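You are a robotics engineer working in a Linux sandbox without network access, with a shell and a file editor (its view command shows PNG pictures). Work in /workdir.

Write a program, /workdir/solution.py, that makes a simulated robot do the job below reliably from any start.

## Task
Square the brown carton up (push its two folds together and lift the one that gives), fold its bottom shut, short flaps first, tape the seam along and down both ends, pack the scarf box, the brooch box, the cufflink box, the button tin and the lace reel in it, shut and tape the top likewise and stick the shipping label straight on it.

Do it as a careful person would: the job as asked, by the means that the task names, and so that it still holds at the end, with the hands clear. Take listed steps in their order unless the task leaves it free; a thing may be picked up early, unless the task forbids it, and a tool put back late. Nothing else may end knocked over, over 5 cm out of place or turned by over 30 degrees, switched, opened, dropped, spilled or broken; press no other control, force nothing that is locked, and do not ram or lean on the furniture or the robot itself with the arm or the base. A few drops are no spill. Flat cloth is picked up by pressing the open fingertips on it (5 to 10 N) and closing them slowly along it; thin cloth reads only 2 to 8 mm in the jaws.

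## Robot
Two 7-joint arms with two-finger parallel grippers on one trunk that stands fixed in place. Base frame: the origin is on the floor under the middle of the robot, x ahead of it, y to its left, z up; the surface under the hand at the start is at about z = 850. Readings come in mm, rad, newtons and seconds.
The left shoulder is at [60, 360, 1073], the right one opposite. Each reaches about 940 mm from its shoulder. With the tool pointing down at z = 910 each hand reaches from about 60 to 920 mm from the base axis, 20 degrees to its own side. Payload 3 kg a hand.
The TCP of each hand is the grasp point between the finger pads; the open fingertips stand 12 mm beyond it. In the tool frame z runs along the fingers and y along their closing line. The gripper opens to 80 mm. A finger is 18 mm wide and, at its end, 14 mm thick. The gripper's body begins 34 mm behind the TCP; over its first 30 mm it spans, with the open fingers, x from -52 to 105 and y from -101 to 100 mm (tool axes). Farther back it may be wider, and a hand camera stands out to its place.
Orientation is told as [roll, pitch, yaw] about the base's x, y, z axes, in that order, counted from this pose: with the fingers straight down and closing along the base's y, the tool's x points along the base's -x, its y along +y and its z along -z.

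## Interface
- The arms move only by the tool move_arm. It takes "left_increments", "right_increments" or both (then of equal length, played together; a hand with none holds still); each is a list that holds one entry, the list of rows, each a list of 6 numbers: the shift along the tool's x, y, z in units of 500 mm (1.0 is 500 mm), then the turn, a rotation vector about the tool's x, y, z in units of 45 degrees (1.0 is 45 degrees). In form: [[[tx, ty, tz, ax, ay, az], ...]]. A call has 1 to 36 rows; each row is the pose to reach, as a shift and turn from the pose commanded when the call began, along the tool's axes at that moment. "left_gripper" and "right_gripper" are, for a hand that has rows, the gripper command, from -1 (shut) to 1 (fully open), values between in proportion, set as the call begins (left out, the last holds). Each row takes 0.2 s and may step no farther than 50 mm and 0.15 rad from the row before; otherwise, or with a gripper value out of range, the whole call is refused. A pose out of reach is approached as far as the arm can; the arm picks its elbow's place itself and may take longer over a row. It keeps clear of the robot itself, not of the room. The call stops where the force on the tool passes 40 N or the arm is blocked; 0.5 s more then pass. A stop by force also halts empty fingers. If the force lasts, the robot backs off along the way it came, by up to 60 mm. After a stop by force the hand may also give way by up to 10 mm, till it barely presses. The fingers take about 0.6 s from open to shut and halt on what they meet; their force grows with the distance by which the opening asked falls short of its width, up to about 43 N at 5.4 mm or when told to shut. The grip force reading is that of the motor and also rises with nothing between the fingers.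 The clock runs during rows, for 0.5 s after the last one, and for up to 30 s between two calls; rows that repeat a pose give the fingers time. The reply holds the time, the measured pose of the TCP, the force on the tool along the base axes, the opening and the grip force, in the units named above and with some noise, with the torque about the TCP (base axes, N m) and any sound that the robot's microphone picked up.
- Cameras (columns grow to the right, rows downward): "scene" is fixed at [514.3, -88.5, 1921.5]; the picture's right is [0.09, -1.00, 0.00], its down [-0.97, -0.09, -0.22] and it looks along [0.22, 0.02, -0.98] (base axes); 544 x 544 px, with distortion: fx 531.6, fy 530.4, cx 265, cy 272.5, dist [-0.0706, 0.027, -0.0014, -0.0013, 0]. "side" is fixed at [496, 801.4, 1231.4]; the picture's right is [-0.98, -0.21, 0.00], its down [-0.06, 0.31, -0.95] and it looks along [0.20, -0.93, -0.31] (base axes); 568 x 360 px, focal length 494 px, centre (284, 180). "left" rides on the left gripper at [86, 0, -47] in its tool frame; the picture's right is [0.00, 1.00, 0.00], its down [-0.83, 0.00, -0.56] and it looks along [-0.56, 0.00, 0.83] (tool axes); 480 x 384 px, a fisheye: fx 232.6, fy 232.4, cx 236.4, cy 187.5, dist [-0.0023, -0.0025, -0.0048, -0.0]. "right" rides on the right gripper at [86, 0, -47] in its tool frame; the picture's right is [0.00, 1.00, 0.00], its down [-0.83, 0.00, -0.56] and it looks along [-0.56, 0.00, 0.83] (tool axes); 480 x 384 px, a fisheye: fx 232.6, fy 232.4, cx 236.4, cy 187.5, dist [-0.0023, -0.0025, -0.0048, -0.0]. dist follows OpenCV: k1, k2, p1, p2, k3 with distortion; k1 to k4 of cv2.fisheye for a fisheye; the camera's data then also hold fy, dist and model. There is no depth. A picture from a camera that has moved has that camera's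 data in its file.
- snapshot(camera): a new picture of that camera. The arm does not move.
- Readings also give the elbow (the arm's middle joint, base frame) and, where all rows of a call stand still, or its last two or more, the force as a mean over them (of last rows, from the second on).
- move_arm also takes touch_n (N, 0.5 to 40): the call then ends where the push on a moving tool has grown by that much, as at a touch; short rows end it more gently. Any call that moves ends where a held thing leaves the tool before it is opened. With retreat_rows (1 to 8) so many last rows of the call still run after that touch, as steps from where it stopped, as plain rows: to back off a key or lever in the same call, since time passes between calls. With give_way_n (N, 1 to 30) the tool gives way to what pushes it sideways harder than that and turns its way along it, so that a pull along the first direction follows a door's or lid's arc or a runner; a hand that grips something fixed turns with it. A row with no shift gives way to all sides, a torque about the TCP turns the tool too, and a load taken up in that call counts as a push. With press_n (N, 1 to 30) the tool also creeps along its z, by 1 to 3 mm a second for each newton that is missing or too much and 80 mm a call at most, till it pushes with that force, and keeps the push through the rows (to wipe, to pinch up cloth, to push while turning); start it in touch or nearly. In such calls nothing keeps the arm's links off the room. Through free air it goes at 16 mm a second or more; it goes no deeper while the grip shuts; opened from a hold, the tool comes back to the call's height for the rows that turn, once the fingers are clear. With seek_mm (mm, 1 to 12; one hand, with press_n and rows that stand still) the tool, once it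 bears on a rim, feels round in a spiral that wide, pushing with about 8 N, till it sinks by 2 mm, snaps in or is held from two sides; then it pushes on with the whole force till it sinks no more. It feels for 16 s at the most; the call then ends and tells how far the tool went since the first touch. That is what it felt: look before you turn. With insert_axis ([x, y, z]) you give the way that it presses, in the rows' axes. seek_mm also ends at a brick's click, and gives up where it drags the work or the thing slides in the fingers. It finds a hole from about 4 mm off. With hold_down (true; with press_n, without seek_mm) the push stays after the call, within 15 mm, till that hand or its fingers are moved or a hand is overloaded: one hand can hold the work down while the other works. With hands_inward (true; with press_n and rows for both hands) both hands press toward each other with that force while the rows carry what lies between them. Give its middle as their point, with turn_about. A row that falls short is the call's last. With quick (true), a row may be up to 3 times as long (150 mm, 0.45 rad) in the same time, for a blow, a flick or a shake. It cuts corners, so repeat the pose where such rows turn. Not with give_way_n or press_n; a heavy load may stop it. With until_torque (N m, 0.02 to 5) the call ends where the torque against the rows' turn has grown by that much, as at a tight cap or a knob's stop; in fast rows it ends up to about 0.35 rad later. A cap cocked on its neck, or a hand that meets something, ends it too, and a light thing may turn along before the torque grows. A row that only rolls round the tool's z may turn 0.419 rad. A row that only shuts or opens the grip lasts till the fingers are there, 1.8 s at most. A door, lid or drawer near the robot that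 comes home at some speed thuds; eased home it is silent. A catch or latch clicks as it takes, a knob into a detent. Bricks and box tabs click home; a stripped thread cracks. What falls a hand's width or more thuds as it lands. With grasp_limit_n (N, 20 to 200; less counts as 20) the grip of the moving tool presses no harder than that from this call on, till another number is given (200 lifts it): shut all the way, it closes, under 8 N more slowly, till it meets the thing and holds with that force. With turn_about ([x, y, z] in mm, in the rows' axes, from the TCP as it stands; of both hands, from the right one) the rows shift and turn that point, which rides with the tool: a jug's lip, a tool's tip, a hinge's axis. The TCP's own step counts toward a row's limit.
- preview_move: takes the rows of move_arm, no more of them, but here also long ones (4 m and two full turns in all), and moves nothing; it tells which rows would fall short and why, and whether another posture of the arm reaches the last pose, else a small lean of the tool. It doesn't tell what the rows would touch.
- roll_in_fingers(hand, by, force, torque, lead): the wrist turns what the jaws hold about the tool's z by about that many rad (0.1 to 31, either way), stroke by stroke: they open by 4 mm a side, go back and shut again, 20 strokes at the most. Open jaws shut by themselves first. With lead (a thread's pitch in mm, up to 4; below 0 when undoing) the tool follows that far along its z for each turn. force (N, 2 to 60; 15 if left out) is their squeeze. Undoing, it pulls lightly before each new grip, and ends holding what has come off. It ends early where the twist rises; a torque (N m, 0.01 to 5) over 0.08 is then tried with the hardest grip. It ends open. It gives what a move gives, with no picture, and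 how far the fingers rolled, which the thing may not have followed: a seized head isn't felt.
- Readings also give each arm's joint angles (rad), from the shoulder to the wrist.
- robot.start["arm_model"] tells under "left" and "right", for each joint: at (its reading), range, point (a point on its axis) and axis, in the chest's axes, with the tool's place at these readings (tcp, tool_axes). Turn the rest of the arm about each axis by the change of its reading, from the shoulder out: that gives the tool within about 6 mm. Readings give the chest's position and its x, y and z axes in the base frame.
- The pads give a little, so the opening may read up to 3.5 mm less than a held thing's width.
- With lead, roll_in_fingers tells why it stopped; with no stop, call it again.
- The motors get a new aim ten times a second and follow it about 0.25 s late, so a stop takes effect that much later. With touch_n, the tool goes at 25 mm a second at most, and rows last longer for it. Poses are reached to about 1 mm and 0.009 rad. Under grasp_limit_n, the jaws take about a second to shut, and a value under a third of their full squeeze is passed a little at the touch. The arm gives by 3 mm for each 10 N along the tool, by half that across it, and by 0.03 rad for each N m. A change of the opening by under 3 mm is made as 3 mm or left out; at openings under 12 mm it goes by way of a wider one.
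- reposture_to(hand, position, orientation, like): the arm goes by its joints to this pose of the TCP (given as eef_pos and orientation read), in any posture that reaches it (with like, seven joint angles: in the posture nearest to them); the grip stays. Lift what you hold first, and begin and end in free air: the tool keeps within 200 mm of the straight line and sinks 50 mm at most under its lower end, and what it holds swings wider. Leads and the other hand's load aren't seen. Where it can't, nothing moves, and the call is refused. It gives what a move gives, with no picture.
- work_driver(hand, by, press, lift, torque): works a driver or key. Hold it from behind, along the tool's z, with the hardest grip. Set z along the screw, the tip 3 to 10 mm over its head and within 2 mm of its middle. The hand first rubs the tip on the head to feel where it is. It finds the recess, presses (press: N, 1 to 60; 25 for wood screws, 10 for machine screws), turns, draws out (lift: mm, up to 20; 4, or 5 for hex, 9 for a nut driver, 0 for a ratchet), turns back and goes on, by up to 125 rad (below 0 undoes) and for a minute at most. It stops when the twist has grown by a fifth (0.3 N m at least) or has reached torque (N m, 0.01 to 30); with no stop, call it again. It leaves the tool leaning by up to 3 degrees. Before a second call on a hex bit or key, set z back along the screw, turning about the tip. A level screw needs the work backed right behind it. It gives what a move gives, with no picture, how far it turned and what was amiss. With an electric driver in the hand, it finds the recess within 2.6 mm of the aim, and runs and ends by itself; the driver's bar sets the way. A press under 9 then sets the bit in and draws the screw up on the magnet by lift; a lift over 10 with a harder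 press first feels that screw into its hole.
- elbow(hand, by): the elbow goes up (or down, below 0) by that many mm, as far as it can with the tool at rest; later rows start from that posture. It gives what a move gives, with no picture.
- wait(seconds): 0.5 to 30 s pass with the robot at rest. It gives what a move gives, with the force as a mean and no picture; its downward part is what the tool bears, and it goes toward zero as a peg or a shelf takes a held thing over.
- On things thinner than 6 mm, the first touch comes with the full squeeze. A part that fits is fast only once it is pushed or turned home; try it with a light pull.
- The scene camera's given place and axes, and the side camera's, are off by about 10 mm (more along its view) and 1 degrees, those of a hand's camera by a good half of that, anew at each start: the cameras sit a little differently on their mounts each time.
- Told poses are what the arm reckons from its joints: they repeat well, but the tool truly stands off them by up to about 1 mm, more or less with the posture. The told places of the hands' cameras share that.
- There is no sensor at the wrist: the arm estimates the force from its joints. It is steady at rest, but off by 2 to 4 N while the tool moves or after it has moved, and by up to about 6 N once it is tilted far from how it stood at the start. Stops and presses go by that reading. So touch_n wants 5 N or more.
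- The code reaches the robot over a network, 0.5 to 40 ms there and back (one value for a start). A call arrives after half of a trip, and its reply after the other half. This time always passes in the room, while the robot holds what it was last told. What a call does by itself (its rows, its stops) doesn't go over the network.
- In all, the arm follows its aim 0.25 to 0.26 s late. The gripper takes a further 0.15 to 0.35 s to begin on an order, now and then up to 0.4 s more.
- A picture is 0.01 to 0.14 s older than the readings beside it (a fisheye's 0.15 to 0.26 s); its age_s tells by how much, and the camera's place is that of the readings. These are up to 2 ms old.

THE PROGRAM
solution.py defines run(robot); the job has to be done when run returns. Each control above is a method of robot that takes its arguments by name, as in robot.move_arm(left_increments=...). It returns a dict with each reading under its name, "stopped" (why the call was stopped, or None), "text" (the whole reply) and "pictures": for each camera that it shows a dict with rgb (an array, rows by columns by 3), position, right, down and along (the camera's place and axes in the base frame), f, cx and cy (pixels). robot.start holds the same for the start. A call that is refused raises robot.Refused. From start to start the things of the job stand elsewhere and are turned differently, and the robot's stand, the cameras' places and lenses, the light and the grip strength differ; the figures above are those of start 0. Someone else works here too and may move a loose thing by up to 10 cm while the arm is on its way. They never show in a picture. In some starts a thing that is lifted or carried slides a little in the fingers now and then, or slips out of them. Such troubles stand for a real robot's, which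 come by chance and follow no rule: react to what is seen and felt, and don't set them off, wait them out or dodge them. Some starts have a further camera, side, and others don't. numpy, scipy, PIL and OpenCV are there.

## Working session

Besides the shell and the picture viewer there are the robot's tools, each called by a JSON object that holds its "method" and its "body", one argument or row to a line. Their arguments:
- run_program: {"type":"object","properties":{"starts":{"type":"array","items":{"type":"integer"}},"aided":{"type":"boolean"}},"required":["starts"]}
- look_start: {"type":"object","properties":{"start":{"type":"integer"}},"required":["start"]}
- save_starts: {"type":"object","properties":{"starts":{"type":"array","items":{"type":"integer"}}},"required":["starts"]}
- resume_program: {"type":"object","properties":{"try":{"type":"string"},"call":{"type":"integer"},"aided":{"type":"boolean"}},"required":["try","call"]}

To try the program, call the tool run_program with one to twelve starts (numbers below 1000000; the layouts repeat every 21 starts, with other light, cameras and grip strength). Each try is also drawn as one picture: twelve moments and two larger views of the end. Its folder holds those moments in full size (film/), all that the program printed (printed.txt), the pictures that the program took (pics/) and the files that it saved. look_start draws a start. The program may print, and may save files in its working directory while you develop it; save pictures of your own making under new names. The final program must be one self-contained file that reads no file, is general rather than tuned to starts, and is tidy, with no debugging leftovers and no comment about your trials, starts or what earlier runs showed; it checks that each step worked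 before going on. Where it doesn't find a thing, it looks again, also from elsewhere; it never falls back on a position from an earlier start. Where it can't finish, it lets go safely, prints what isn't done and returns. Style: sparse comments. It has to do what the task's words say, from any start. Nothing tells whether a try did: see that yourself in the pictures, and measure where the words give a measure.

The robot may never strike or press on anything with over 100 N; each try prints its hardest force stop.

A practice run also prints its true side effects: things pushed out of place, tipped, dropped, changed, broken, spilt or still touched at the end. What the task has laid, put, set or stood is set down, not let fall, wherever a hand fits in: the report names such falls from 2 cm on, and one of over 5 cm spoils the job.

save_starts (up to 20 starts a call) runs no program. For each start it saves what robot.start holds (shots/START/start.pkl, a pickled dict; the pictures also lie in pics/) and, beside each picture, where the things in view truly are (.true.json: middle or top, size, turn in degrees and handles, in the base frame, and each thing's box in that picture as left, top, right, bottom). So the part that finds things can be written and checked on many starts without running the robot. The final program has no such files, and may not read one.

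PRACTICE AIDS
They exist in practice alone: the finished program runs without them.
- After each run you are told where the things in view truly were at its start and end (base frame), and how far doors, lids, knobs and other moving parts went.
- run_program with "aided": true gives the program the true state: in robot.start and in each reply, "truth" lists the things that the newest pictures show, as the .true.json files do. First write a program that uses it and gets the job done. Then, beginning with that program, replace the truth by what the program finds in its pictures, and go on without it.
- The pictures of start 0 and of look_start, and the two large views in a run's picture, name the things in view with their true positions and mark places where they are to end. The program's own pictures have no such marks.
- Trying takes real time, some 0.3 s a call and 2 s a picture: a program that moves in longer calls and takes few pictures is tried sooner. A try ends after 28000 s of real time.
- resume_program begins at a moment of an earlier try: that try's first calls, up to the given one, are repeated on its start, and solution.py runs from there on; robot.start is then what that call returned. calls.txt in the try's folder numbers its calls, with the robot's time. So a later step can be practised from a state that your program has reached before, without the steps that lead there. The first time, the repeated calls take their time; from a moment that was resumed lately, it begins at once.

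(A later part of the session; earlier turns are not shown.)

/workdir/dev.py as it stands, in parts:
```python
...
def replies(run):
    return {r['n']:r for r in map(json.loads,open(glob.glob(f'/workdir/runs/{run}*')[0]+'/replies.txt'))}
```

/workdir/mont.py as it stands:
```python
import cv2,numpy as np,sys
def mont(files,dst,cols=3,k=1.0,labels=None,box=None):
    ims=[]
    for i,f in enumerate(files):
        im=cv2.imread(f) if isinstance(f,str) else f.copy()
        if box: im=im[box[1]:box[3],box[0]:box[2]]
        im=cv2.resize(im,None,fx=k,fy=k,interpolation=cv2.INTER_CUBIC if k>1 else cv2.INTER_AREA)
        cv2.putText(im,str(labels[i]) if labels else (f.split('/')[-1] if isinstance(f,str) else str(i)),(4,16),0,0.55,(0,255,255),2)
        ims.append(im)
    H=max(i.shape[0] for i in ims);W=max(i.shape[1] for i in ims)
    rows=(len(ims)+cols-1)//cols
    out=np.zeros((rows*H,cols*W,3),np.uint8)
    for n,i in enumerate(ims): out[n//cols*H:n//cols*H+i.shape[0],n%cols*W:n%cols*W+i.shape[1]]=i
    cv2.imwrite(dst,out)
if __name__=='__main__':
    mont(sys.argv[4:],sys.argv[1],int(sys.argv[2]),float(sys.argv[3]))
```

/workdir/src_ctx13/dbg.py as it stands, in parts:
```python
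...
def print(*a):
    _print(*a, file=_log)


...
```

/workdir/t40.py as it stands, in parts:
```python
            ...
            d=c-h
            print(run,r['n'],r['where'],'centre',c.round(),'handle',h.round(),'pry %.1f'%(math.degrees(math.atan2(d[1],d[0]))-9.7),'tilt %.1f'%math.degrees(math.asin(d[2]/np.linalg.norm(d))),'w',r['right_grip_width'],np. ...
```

```bash
cd /workdir; ls runs 2>/dev/null | tail -5; ls; cat dev.py | head -80
```

```text
078_start45
078_start46
078_start47
078_start52
078_start56
__pycache__
build.sh
dev.py
dry.py
ed.py
exp
fit.py
fix1.py
fix2.py
fix3.py
fix4.py
fix5.py
fix6.py
last.sh
lg.py
mk.py
mont.py
mounts.pkl
pics
q.py
runs
shots
solution.py
src
src_ctx10
src_ctx11
src_ctx12
src_ctx13
src_ctx9
start0
t1.py
t10.py
t11.py
t12.py
t13.py
t14.py
t15.py
t16.py
t17.py
t18.py
t19.py
t2.py
t20.py
t21.py
t22.py
t23.py
t24.py
t25.py
t26.py
t27.py
t28.py
t29.py
t3.py
t30.py
t31.py
t32.py
t33.py
t34.py
t35.py
t36.py
t37.py
t38.py
t39.py
t4.py
t40.py
t41.py
t42.py
t43.py
t5.py
t6.py
t7.py
t8.py
t9.py
up.py
v
walls.py
import glob,pickle,json,sys
for _f in sorted(glob.glob("/workdir/src/[a-z]_*.py")): exec(compile(open(_f).read(),_f,"exec"))
np.set_printoptions(precision=2, suppress=True, linewidth=200)
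def start(i): return pickle.load(open(f'/workdir/shots/{i}/start.pkl','rb'))
def true(i):
    T={}
    for f in glob.glob(f'/workdir/shots/{i}/pics/*.true.json'):
        for t in json.load(open(f))['things']: T[t['name']]=t
    return T
S0=start(0)
CH={h:Chain(S0,h) for h in HANDS}
def load(f): return pickle.load(open(f,'rb'))
def iks(h,T,n=30,seed=0):
    rng=np.random.default_rng(seed);c=CH[h];out=[]
    for k in range(n):
        q0=c.zero if k==0 else rng.uniform(c.low,c.high)
        q,e=c.solve(T,q0,rounds=100)
        if e<1: out.append(q)
    return out
def pk(f): return load(f)['pic']
def tri(obs):
    A=np.zeros((3,3));b=np.zeros(3);L=[]
    for pic,px in obs:
        d=rays(pic,np.array(px,float));M=np.eye(3)-np.outer(d,d);A+=M;b+=M@pic['position'];L.append((M,pic['position']))
    p=np.linalg.solve(A,b)
    return p,[round(float(np.linalg.norm(M@(p-c))),1) for M,c in L]
def gridded(pic,T,xs,ys,k=4,step=10):
    X_=np.arange(xs[0],xs[1],1/k);Y_=np.arange(ys[1],ys[0],-1/k)
    im=plan_view(pic,T,X_,Y_)[:,:,::-1].copy()
    ov=im.copy()
    for x in range(int(np.ceil(xs[0]/step)*step),xs[1],step):
        c=int((x-xs[0])*k);cv2.line(ov,(c,0),(c,im.shape[0]),(255,255,0),1)
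    for y in range(int(np.ceil(ys[0]/step)*step),ys[1],step):
        c=int((ys[1]-y)*k);cv2.line(ov,(0,c),(im.shape[1],c),(255,255,0),1)
    im=cv2.addWeighted(im,.75,ov,.25,0)
    for x in range(int(np.ceil(xs[0]/step/2)*step*2),xs[1],step*2): cv2.putText(im,str(x),(int((x-xs[0])*k)-12,im.shape[0]-4),0,.4,(0,255,255),1)
    for y in range(int(np.ceil(ys[0]/step/2)*step*2),ys[1],step*2): cv2.putText(im,str(y),(0,int((ys[1]-y)*k)+4),0,.4,(0,255,255),1)
    return im
from mont import mont
for _c in CH.values(): _c.low[3]=0.47
def track(h,path,q,margin=0.05):
    out=[];worst=0
    for T in path:
        q,e=CH[h].solve(T,q,margin);out.append(q);worst=max(worst,e)
    return np.array(out),worst
def dense(way,step=25,turn=0.15):
    out=[way[0]]
    for a,b in zip(way,way[1:]):
        d,t=gap(a,b);n=max(1,int(max(d/step,t/turn))+1);out+=[blend(a,b,(k+1)/n) for k in range(n)]
    return out
def elbow(h,q): return CH[h].forward(q)[1][3]
def families(h,way,n=40,zmin=1200):
    P=dense(way);res=[]
    for q in iks(h,P[0],n):
        Q,w=track(h,P,q)
        ez=min(elbow(h,x)[2] for x in Q[::4])
        if ez<zmin: continue
        m=np.minimum(Q-CH[h].low,CH[h].high-Q).min(0)
        res.append((w>1,-m.min(),w,Q[0],Q[-1],m.argmin()+1,elbow(h,Q[0])))
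    res.sort(key=lambda r:r[:2])
    for r in res[:4]: print(h,'miss %.0f margin %.2f j%d'%(r[2],-r[1],r[5]),r[3],r[4],r[6].round())
def best(h,way,n=12,zmin=1050,q0=None):
    P=dense(way);res=[]
    for q in (iks(h,P[0],n) if q0 is None else [np.array(q0,float)]):
        Q,w=track(h,P,q)
        ez=min(elbow(h,x)[2] for x in Q[::4])
        if ez<zmin and q0 is None: continue
        m=np.minimum(Q-CH[h].low,CH[h].high-Q).min(0)
        res.append((w>1,-m.min(),w,Q[0],Q[-1],m.argmin()+1,np.abs(np.diff(Q,axis=0)).max()))
    res.sort(key=lambda r:r[:2])
    if not res: return 'none'
    r=res[0];return 'miss %3.0f margin %.2f j%d maxdq %.2f '%(r[2],-r[1],r[5],r[6])+str(r[3].round(1))+str(r[4].round(1))
def handpose(st,h): return pose(st[h+"_eef_pos"],Rotation.from_euler("xyz",st[h+"_orientation"]).as_matrix()@DOWN)
def view_of(f,mount=None):
    d=load(f);st=d['state']
    blocks=[b for h in HANDS for b in hand_blocks(handpose(st,h),st[h+'_grip_width'])]
    mount=d.get('mount') if mount is None else mount
    v=View(mounted(d['pic'],mount) if mount is not None else d['pic'],blocks); v.file=f; v.truth=d['truth']; v.state=st
    return v
def survey_views(d):
```

```bash
cd /workdir && ls runs/ | tail -12; ls runs/078_start44 | head -40; ls runs/078_start44/film; ls runs/078_start44/pics | tail -20; sed -n 80,140p dev.py
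```

```text
076_start56
077_start38
078_start38
078_start41
078_start42
078_start43
078_start44
078_start45
078_start46
078_start47
078_start52
078_start56
calls.txt
film
film.png
log.txt
p01_left.pkl
p01_left.png
p02_right.pkl
p02_right.png
p03_left.pkl
p03_left.png
p04_right.pkl
p04_right.png
p05_left.pkl
p05_left.png
p06_right.pkl
p06_right.png
p07_left.pkl
p07_left.png
p08_right.pkl
p08_right.png
p09_left.pkl
p09_left.png
p10_right.pkl
p10_right.png
p11_right.pkl
p11_right.png
p12_left.pkl
p12_left.png
p13_right.pkl
p13_right.png
p14_left.pkl
p14_left.png
p15.fit
p15_right.pkl
p15_right.png
p16.fit
p16_right.pkl
p16_right.png
p17.fit
p17_right.pkl
00_0s.png
01_48s.png
02_76s.png
03_117s.png
04_154s.png
05_216s.png
06_277s.png
07_387s.png
08_483s.png
09_666s.png
10_779s.png
11_851s.png
376_right.json
376_right.png
380_right.json
380_right.png
424_right.json
424_right.png
425_right.json
425_right.png
429_right.json
429_right.png
454_right.json
454_right.png
455_right.json
455_right.png
456_left.json
456_left.png
457_right.json
457_right.png
458_scene.json
458_scene.png
def survey_views(d):
    M=load('/workdir/mounts.pkl')
    return {h:[view_of(f,M[d,h]) for f in sorted(glob.glob(f'{d}/p*_{h}.pkl'))[:5]] for h in HANDS}
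def drawn(v,T,edges,blocks=(),k=2,colour=(0,255,0),im=None):
    if im is None: im=cv2.resize(v.pic['rgb'][:,:,::-1],None,fx=k,fy=k,interpolation=cv2.INTER_CUBIC)
    P=apply(T,edges[:,:3]);ok=v.sees(P,[(T@F,h) for F,h in blocks])
    for p in project(v.pic,P[ok]): cv2.circle(im,tuple(int(round((c+.5)*k*16-8)) for c in p),16,colour,-1,cv2.LINE_AA,4)
    return im
def tframe(t,dyaw=0): return on_table(*t['centre'][:2],t['yaw']+dyaw)
def truths(vs,n=None):
    T={} if n is None else true(n)
    for v in vs:
        for t in v.truth or []: T[t['name']]=t
    return T

_dbg=open('/workdir/src/dbg.py').read()
for _name in ('truth','true_front','true_box','true_carton','flat'):
    _a=_dbg.index('def %s('%_name); exec(_dbg[_a:_dbg.index('\n\n\n',_a)])
def as_A(*vs): return types.SimpleNamespace(last={'truth':[t for v in vs for t in v.truth or []]})
def pfile(d,n): return glob.glob(f'{d}/p{n:02d}_*.pkl')[0]
def replies(run):
    return {r['n']:r for r in map(json.loads,open(glob.glob(f'/workdir/runs/{run}*')[0]+'/replies.txt'))}
```

```bash
cd /workdir && cat src/dbg.py
```

```text
import pickle, time, traceback, re, json
np.set_printoptions(precision=1, suppress=True, linewidth=200)
_n = [0]
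_log = open("log.txt", "w", buffering=1)
_log2 = open("replies.txt", "w", buffering=1)
_print = print


def print(*a):
    _print(*a, file=_log)


def keep(A, camera, name=None):
    r = A.robot.snapshot(camera=camera)
    pic = r["pictures"][camera]
    _n[0] += 1
    name = f"p{_n[0]:02d}_{name or camera}"
    A.truth = r.get("truth")
    if A.truth is not None: A.last["truth"] = A.truth
    pickle.dump({"pic": pic, "truth": r.get("truth"), "mount": A.mount.get(camera), "state": {k: v for k, v in A.last.items() if k != "pictures"}}, open(name + ".pkl", "wb"))
    cv2.imwrite(name + ".png", pic["rgb"][:, :, ::-1])
    return pic


Arms.picture = keep
USE_TRUTH = False
FIRST, LAST, STATE = 0, 99, None


def true_carton(A, B, rim):
    F, a = true_front(A)
    if F is None: return None
    T = truth(A); C = true_box(A); flipped = C[2, 2] < 0
    yaw = heading(C); back = abs(wrap(yaw - heading(B))) > 90
    shear = a if flipped else 180 - a
    e = "b" if flipped else "t"
    order = ["left", "right"][::-1 if back else 1] + ["front", "back"][::-1 if back != flipped else 1]
    flaps = [T.get(f"c {n} {e}", {}).get("now", np.nan) for n in order]
    M = on_table(*C[:2, 3], yaw + 180 * back) @ pose(vec(75 * cos(shear), 75 * sin(shear) - 75, 0))
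    return M, vec(shear, *flaps)


def err(name, T, dyaw=0):
    t = [t for t in _A.truth or [] if t["name"] == name]
    if not t or T is None: return None
    e = spot(inv(on_table(*t[0]["centre"][:2], t[0]["yaw"] + dyaw)) @ T); e[2] = wrap(e[2], 180)
    return e


def spy(name, show):
    f = globals()[name]

    def g(*a, **k):
        t0 = time.process_time()
        r = f(*a, **k)
        try: print(f"SEEN p{_n[0]} {name[5:]}", *show(a, r), "cpu %.1f" % (time.process_time() - t0))
        except Exception as e: print("SEEN", name, "?", repr(e))
        return r
    globals()[name] = g


def show_carton(a, r):
    t = true_carton(_A, r[0], a[2])
    pickle.dump((len(a[0]), r[0], a[2], r[1]), open(f"p{_n[0]:02d}.fit", "wb"))
    return [spot(r[0]), r[1].round().astype(int), "score %.2f" % r[2], *(["err", spot(inv(t[0]) @ r[0]), (r[1] - t[1]).round()] if t else [])]


def show_tube(a, r):
    F0, s = true_front(_A)
    return [spot(r[0]), "%.0f score %.2f" % r[1:], *(["err", spot(inv(flat(_A)) @ r[0]), round(r[1] - s)] if F0 is not None else [])]


spy("find_carton", show_carton)
spy("find_tube", show_tube)
spy("find_edge", lambda a, r: ["%.0f score %.2f" % r])
spy("find_mat", lambda a, r: [r[0][:, :2].round().ravel(), "score %.2f" % r[1]])
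spy("find_flat", lambda a, r: [spot(r[0]), "err", err("brown carton", r[0]), "score %.2f" % r[1]])
spy("find_gun", lambda a, r: [spot(r[0]), "err", err("red tape gun", r[0]), "score %.2f" % r[1]])
spy("find_label", lambda a, r: [spot(r[0]), "err", err("shipping label", r[0], 90), "score %.2f" % r[1]])
spy("find_thing", lambda a, r: [a[1], None if r[0] is None else spot(r[0]), "err", err(a[1], r[0]), "score %.2f" % r[1]])


spy("stays", lambda a, r: [a[1], r])
spy("tape_share", lambda a, r: ["%.2f" % r])
_tape = tape
ENDS = False


def tape(A, room, rim):
    _tape(A, room, rim)
    if not ENDS: return
    B = room.carton
    try:
        A.look("right", viewing(apply(B, vec(-END, 0, rim - 40)), 190, heading(B) + 50, 38))
        A.go("right", viewing(apply(B, (rim - 10) * Z), 300, heading(B) + 65, 50))
        A.look("right", viewing(apply(B, vec(END, 0, rim - 40)), 170, heading(B) + 110, 68))
    except Failed as e: print("ENDS", e); A.look("right")
    pickle.dump((B, rim), open(f"p{_n[0]:02d}.ends", "wb"))
    A.go("right", viewing(apply(B, (rim - 10) * Z), 300, heading(B) + 65, 50))


class Spy:
    """Logs every call of the robot."""

    def __init__(self, robot):
        self.robot, self.n = robot, 0

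    def __getattr__(self, name):
        f = getattr(self.robot, name)
        if name in ("start", "Refused"): return f

        def g(**k):
            self.n += 1
            frames = [fr for fr in traceback.extract_stack() if fr.filename == traceback.extract_stack()[-1].filename]
            where = [fr for fr in frames if fr.name not in ("g", "play", "move", "<dictcomp>", "go", "grip", "look", "ready", "reposture", "keep", "by_flaps", "roll", "<listcomp>", "<lambda>", "set_elbow", "locate", "seen_again")][-1]
            r = f(**k)
            if name != "snapshot": log_reply(self.n, where, name, k, r)
            return r
        return g


def log_reply(n, where, name, k, r):
    s = f"#{n} {r['clock']:.0f}s {where.name}:{where.lineno}" + ("" if name == "move_arm" else " " + name)
    for h in HANDS:
        F = np.array(r[h + "_force"])
        if h + "_increments" in k or k.get("hand") == h or np.linalg.norm(F) > 6:
            s += f" |{h[0]} {np.round(r[h + '_eef_pos']).astype(int)} F{F.round().astype(int)} w{r[h + '_grip_width']:.1f}"
            if h + "_gripper" in k and r[h + "_grasp_force"] > 3: s += f" g{r[h + '_grasp_force']:.0f}"
            if name != "move_arm": s += f" q{np.array(r[h + '_joint angles'])}"
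    for line in r["text"].split("\n"):
        if not line.startswith(("stops so far", "clock", "left_", "right_", "chest", "right joints", "left joints")): s += " // " + line[:130]
    if r.get("truth"): s += " ::" + brief(types.SimpleNamespace(last=r))
    print(re.sub(r"\[ +", "[", re.sub(" +", " ", s)))
    _log2.write(json.dumps({"n": n, "where": f"{where.name}:{where.lineno}", **{a: b for a, b in r.items() if a != "pictures"}}, default=lambda x: np.asarray(x).tolist()) + "\n")


def brief(A):
    T = truth(A); B = true_box(A)
    s = f" W{true_front(A)[1]:.0f}"
    for e in "bt":
        v = [f"{T[f'c {n} {e}']['now']:.0f}" if f"c {n} {e}" in T else "-" for n in ("left", "right", "front", "back")]
        if set(v) - {"-", "90"}: s += f" {e}[" + " ".join(v) + "]"
    if B is not None:
        s += f" at {B[:3,3].round().astype(int)} {math.degrees(math.atan2(B[1,0],B[0,0])):.0f}"
        if abs(B[2, 2]) < 0.9995: s += f" v{(B[:3,2]*100).round().astype(int)}"
    return s


def main(A):
    global _room
    room = types.SimpleNamespace(gun_out=False, gun_in_hand=False)
    first = FIRST if A.last["clock"] > 1 else 0
    if first:
        A.mount, room, A.cmd = pickle.loads(STATE)
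    vars(room).setdefault("gun_out", False)
    _room = room
    for i, step in enumerate(STEPS.values()):
        if first <= i <= LAST:
            pickle.dump((A.mount, room, A.cmd), open(f"state{i}.bin", "wb"))
            print(f"=== {i} {step.__name__} t={A.last['clock']:.1f}")
            step(A, room)
            if i == 0: print("ROOM flat", spot(room.flat), "work", spot(room.work))
    pickle.dump((A.mount, room, A.cmd), open(f"state{LAST + 1}.bin", "wb"))
    print(f"=== end t={A.last['clock']:.1f}")


def truth(A):
    return {t["name"].replace("brown carton", "c").replace("bottom", "b").replace("top", "t").replace(" flap", ""): t for t in (A.last.get("truth") or [])}


def say(A):
    print(A.joints("left"), A.joints("right"))


def true_front(A):
    """Front wall frame (u, v, w) and shear angle."""
    T = truth(A)
    W = [v["now"] if "back" not in k else 180 - v["now"] for k, v in T.items() if k.endswith("wall") and "now" in v]
    a = W[0] if W else 90.0
    e = vec(math.cos(math.radians(a)), 0, math.sin(math.radians(a))); n = vec(e[2], 0, -e[0]); h = vec(0, 0, 1.75)
    M, P = [], []
    def add(k, f, m):
        if k in T and f in T[k]: M.append(m); P.append(T[k][f])
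    add("c", "centre", vec(0, 0, 0)); add("c inside", "top", vec(0, -44, 76.75))
    add("c right wall", "pivot", 110*X + h); add("c back wall", "pivot", 110*X + h + 150*e); add("c left wall", "pivot", -110*X + h + 150*e)
    for s, k in ((1, "t"), (-1, "b")):
        add("c front " + k, "pivot", s*50.7*Y); add("c back " + k, "pivot", s*50.7*Y + 2*h + 150*e)
        add("c right " + k, "pivot", s*46.6*Y + 110*X + h + 75*e + 1.75*n); add("c left " + k, "pivot", s*46.6*Y - 110*X + h + 75*e - 1.75*n)
    if len(M) < 3: return None, a
    M, P = np.array(M), np.array(P, float)
    R = Rotation.align_vectors(P - P.mean(0), M - M.mean(0))[0].as_matrix()
    return pose(P.mean(0) - R @ M.mean(0), R), a


def true_box(A):
    F, a = true_front(A)
    if F is None: return None
    return pose(apply(F, vec(75*math.cos(math.radians(a)), 0, 1.75 + 75*math.sin(math.radians(a)))), F[:3, :3] @ np.column_stack([X, -Z, Y]))


def box(A):
    T = true_box(A)
    yaw = wrap(math.degrees(math.atan2(T[1, 0], T[0, 0])), 180)
    return pose(vec(*T[:2, 3], 850), rot(Z, yaw))


def flat(A):
    F0 = true_front(A)[0]
    return pose(vec(*F0[:2, 3], 850), rot(Z, math.degrees(math.atan2(F0[1, 0], F0[0, 0]))))


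def run(robot):
    if "arm_model" not in robot.start:
        robot.start["arm_model"] = MODEL
    global _A
    A = _A = Arms(Spy(robot))
    A.truth = None
    try:
        main(A)
    except (Failed, robot.Refused) as e:
        print("FAILED", [f"{f.name}:{f.lineno}" for f in traceback.extract_tb(e.__traceback__)][1:-1], str(e)[:400])
        print(A.joints("left"), A.joints("right"))
        for cam in ("left", "right", "scene"): keep(A, cam)
        let_go(A, _room)
```

View /workdir/runs/078_start44/film.png

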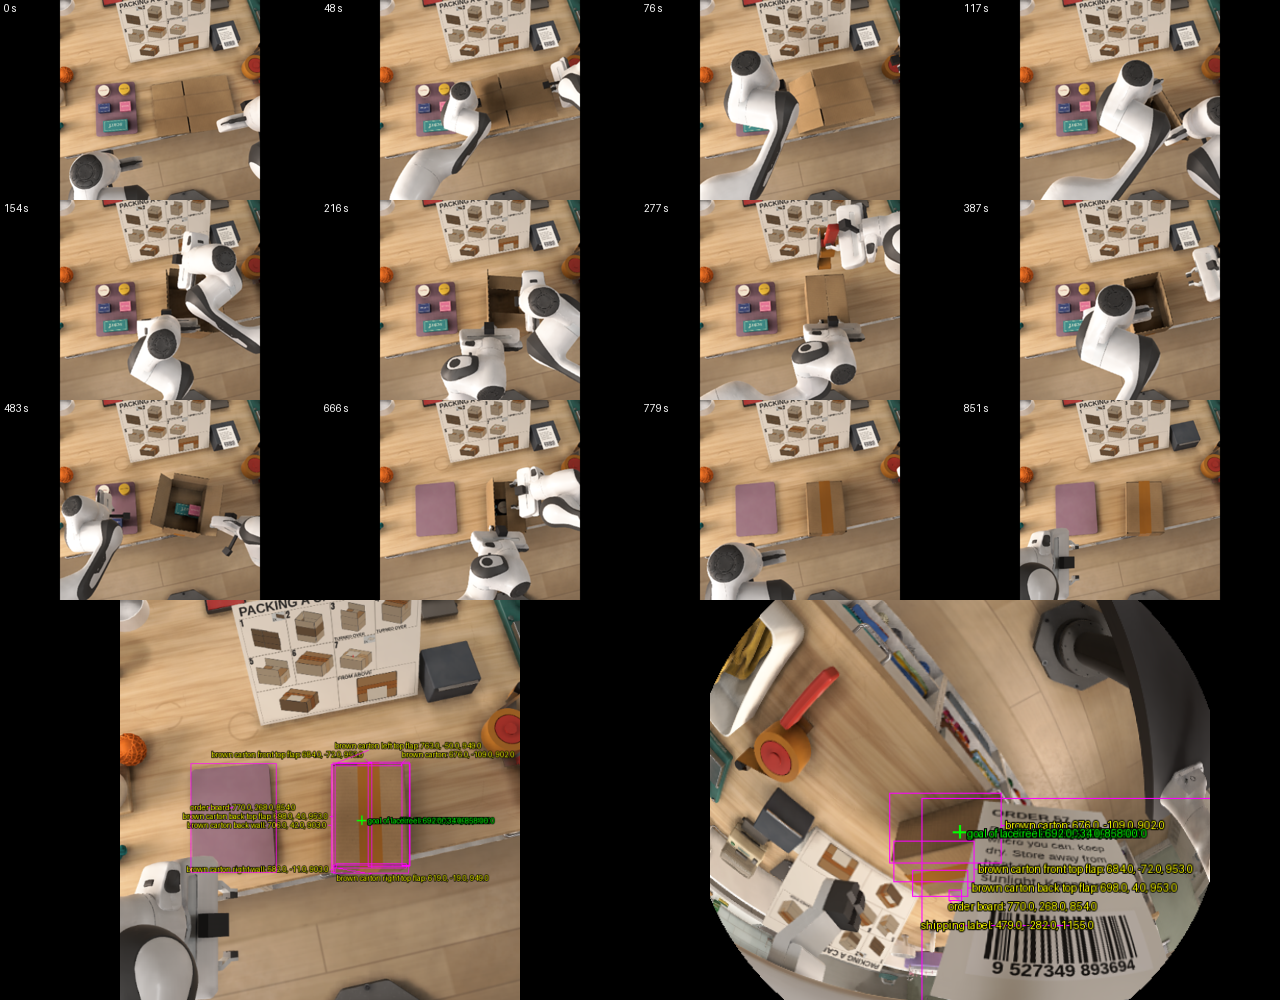

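```bash
cd /workdir && cat > t44.py <<'E'
exec(open('dev.py').read())
import sys
R=replies(sys.argv[1])
for n in range(int(sys.argv[2]),int(sys.argv[3])+1):
    if n not in R: continue
    r=R[n]
    t=[t for t in r.get('truth') or [] if 'label' in t['name']]
    print(n,r['where'],np.round(r['right_eef_pos']),np.round(r['right_force']),[{k:v for k,v in x.items() if k not in('box','name')} for x in t])
E
python3 t44.py 078_start44 381 403 | cut -c1-330
```

```text
381 take_label:1296 [ 908. -311.  947.] [-2. -2.  1.] [{'centre': [984.0, -318.0, 925.0], 'size': [76.0, 114.0, 0.0], 'yaw': -89.0, 'tilt': 0, 'foot_top_z': [924.0, 926.0]}, {'centre': [1010.0, -317.0, 887.0], 'size': [120.0, 118.0, 75.0], 'yaw': -89.0, 'tilt': 0, 'foot_top_z': [850.0, 925.0]}]
382 take_label:1297 [ 937. -311.  937.] [-2. -1.  1.] [{'centre': [984.0, -318.0, 925.0], 'size': [76.0, 114.0, 0.0], 'yaw': -89.0, 'tilt': 0, 'foot_top_z': [924.0, 926.0]}, {'centre': [1010.0, -317.0, 887.0], 'size': [120.0, 118.0, 75.0], 'yaw': -89.0, 'tilt': 0, 'foot_top_z': [850.0, 925.0]}]
383 take_label:1299 [ 939. -311.  946.] [ 1. -1.  5.] [{'centre': [979.0, -318.0, 949.0], 'size': [76.0, 114.0, 0.0], 'yaw': -88.0, 'tilt': 40, 'foot_top_z': [925.0, 972.0]}, {'centre': [1010.0, -317.0, 887.0], 'size': [120.0, 118.0, 75.0], 'yaw': -89.0, 'tilt': 0, 'foot_top_z': [850.0, 925.0]}]
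384 take_label:1301 [ 918. -311.  998.] [-1. -0. -1.] [{'centre': [956.0, -319.0, 963.0], 'size': [76.0, 114.0, 0.0], 'yaw': -88.0, 'tilt': 43, 'foot_top_z': [925.0, 1001.0]}, {'centre': [1010.0, -317.0, 887.0], 'size': [120.0, 118.0, 75.0], 'yaw': -89.0, 'tilt': 0, 'foot_top_z': [850.0, 925.0]}]
385 take_label:1303 [ 877. -311. 1087.] [-2. -1.  0.] [{'centre': [916.0, -319.0, 1053.0], 'size': [76.0, 114.0, 0.0], 'yaw': -88.0, 'tilt': 43, 'foot_top_z': [1017.0, 1090.0]}, {'centre': [1010.0, -317.0, 887.0], 'size': [120.0, 118.0, 75.0], 'yaw': -89.0, 'tilt': 0, 'foot_top_z': [850.0, 925.0]}]
386 stick_label:1319 [ 635.  -46. 1071.] [-1. -1. -0.] [{'centre': [672.0, -61.0, 1037.0], 'size': [76.0, 114.0, 0.0], 'yaw': -99.0, 'tilt': 43, 'foot_top_z': [1001.0, 1074.0]}]
387 stick_label:1320 [ 635.  -46. 1071.] [-1. -1.  0.] [{'centre': [672.0, -62.0, 1038.0], 'size': [76.0, 114.0, 0.0], 'yaw': -99.0, 'tilt': 43, 'foot_top_z': [1001.0, 1074.0]}]
388 stick_label:1321 [638. -47. 998.] [-2. -1. -1.] [{'centre': [683.0, -64.0, 978.0], 'size': [76.0, 114.0, 0.0], 'yaw': -99.0, 'tilt': 23, 'foot_top_z': [955.0, 1002.0]}]
389 stick_label:1322 [642. -48. 980.] [-1. -0.  1.] [{'centre': [687.0, -64.0, 970.0], 'size': [76.0, 114.0, 0.0], 'yaw': -99.0, 'tilt': 0, 'foot_top_z': [955.0, 984.0]}]
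390 stick_label:1323 [642. -48. 981.] [ 1. -1.  1.] [{'centre': [686.0, -65.0, 968.0], 'size': [76.0, 114.0, 0.0], 'yaw': -99.0, 'tilt': 13, 'foot_top_z': [955.0, 981.0]}]
391 stick_label:1325 [ 586.  -38. 1049.] [-2.  2.  0.] [{'centre': [608.0, -50.0, 1002.0], 'size': [76.0, 114.0, 0.0], 'yaw': -99.0, 'tilt': 57, 'foot_top_z': [955.0, 1050.0]}]
392 stick_label:1326 [ 586.  -38. 1049.] [-2.  2.  0.] [{'centre': [607.0, -51.0, 1002.0], 'size': [76.0, 114.0, 0.0], 'yaw': -99.0, 'tilt': 57, 'foot_top_z': [955.0, 1049.0]}]
393 stick_label:1327 [ 585.  -38. 1158.] [-1. -0.  0.] [{'centre': [607.0, -50.0, 1111.0], 'size': [76.0, 114.0, 0.0], 'yaw': -98.0, 'tilt': 58, 'foot_top_z': [1063.0, 1159.0]}]
394 stick_label:1327 [ 634.  -56. 1158.] [-1.  0.  0.] [{'centre': [628.0, -48.0, 1105.0], 'size': [76.0, 114.0, 0.0], 'yaw': 171.0, 'tilt': 92, 'foot_top_z': [1047.0, 1164.0]}]
395 stick_label:1328 [634. -56. 997.] [-1. -1. -1.] [{'centre': [629.0, -33.0, 983.0], 'size': [76.0, 114.0, 0.0], 'yaw': 171.0, 'tilt': 150, 'foot_top_z': [955.0, 1012.0]}]
396 stick_label:1330 [634. -56. 968.] [-2.  0. 10.] [{'centre': [630.0, -28.0, 969.0], 'size': [76.0, 114.0, 0.0], 'yaw': 171.0, 'tilt': 180, 'foot_top_z': [955.0, 982.0]}]
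397 stick_label:1331 [634. -56. 974.] [-0.  1.  0.] [{'centre': [630.0, -30.0, 972.0], 'size': [76.0, 114.0, 0.0], 'yaw': 171.0, 'tilt': 165, 'foot_top_z': [955.0, 989.0]}]
398 stick_label:1330 [678. -63. 968.] [-4. -2.  9.] [{'centre': [675.0, -35.0, 969.0], 'size': [76.0, 114.0, 0.0], 'yaw': 172.0, 'tilt': 180, 'foot_top_z': [955.0, 983.0]}]
399 stick_label:1331 [678. -64. 975.] [-1. -0. -0.] [{'centre': [674.0, -36.0, 974.0], 'size': [76.0, 114.0, 0.0], 'yaw': 171.0, 'tilt': 180, 'foot_top_z': [959.0, 989.0]}]
400 stick_label:1330 [722. -71. 968.] [-4. -1.  8.] [{'centre': [719.0, -43.0, 969.0], 'size': [76.0, 114.0, 0.0], 'yaw': 171.0, 'tilt': 180, 'foot_top_z': [955.0, 982.0]}]
401 stick_label:1331 [722. -71. 974.] [-2. -0. -0.] [{'centre': [719.0, -43.0, 974.0], 'size': [76.0, 114.0, 0.0], 'yaw': 171.0, 'tilt': 180, 'foot_top_z': [958.0, 989.0]}]
402 stick_label:1332 [ 679.  -65. 1066.] [-1. -0. -0.] [{'centre': [676.0, -37.0, 1065.0], 'size': [76.0, 114.0, 0.0], 'yaw': 171.0, 'tilt': 179, 'foot_top_z': [1050.0, 1081.0]}]
403 watch:853 [ 630. -123. 1135.] [-0.  0. -1.] [{'centre': [589.0, -105.0, 1119.0], 'size': [76.0, 114.0, 0.0], 'yaw': 154.0, 'tilt': 109, 'foot_top_z': [1054.0, 1183.0]}]
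```

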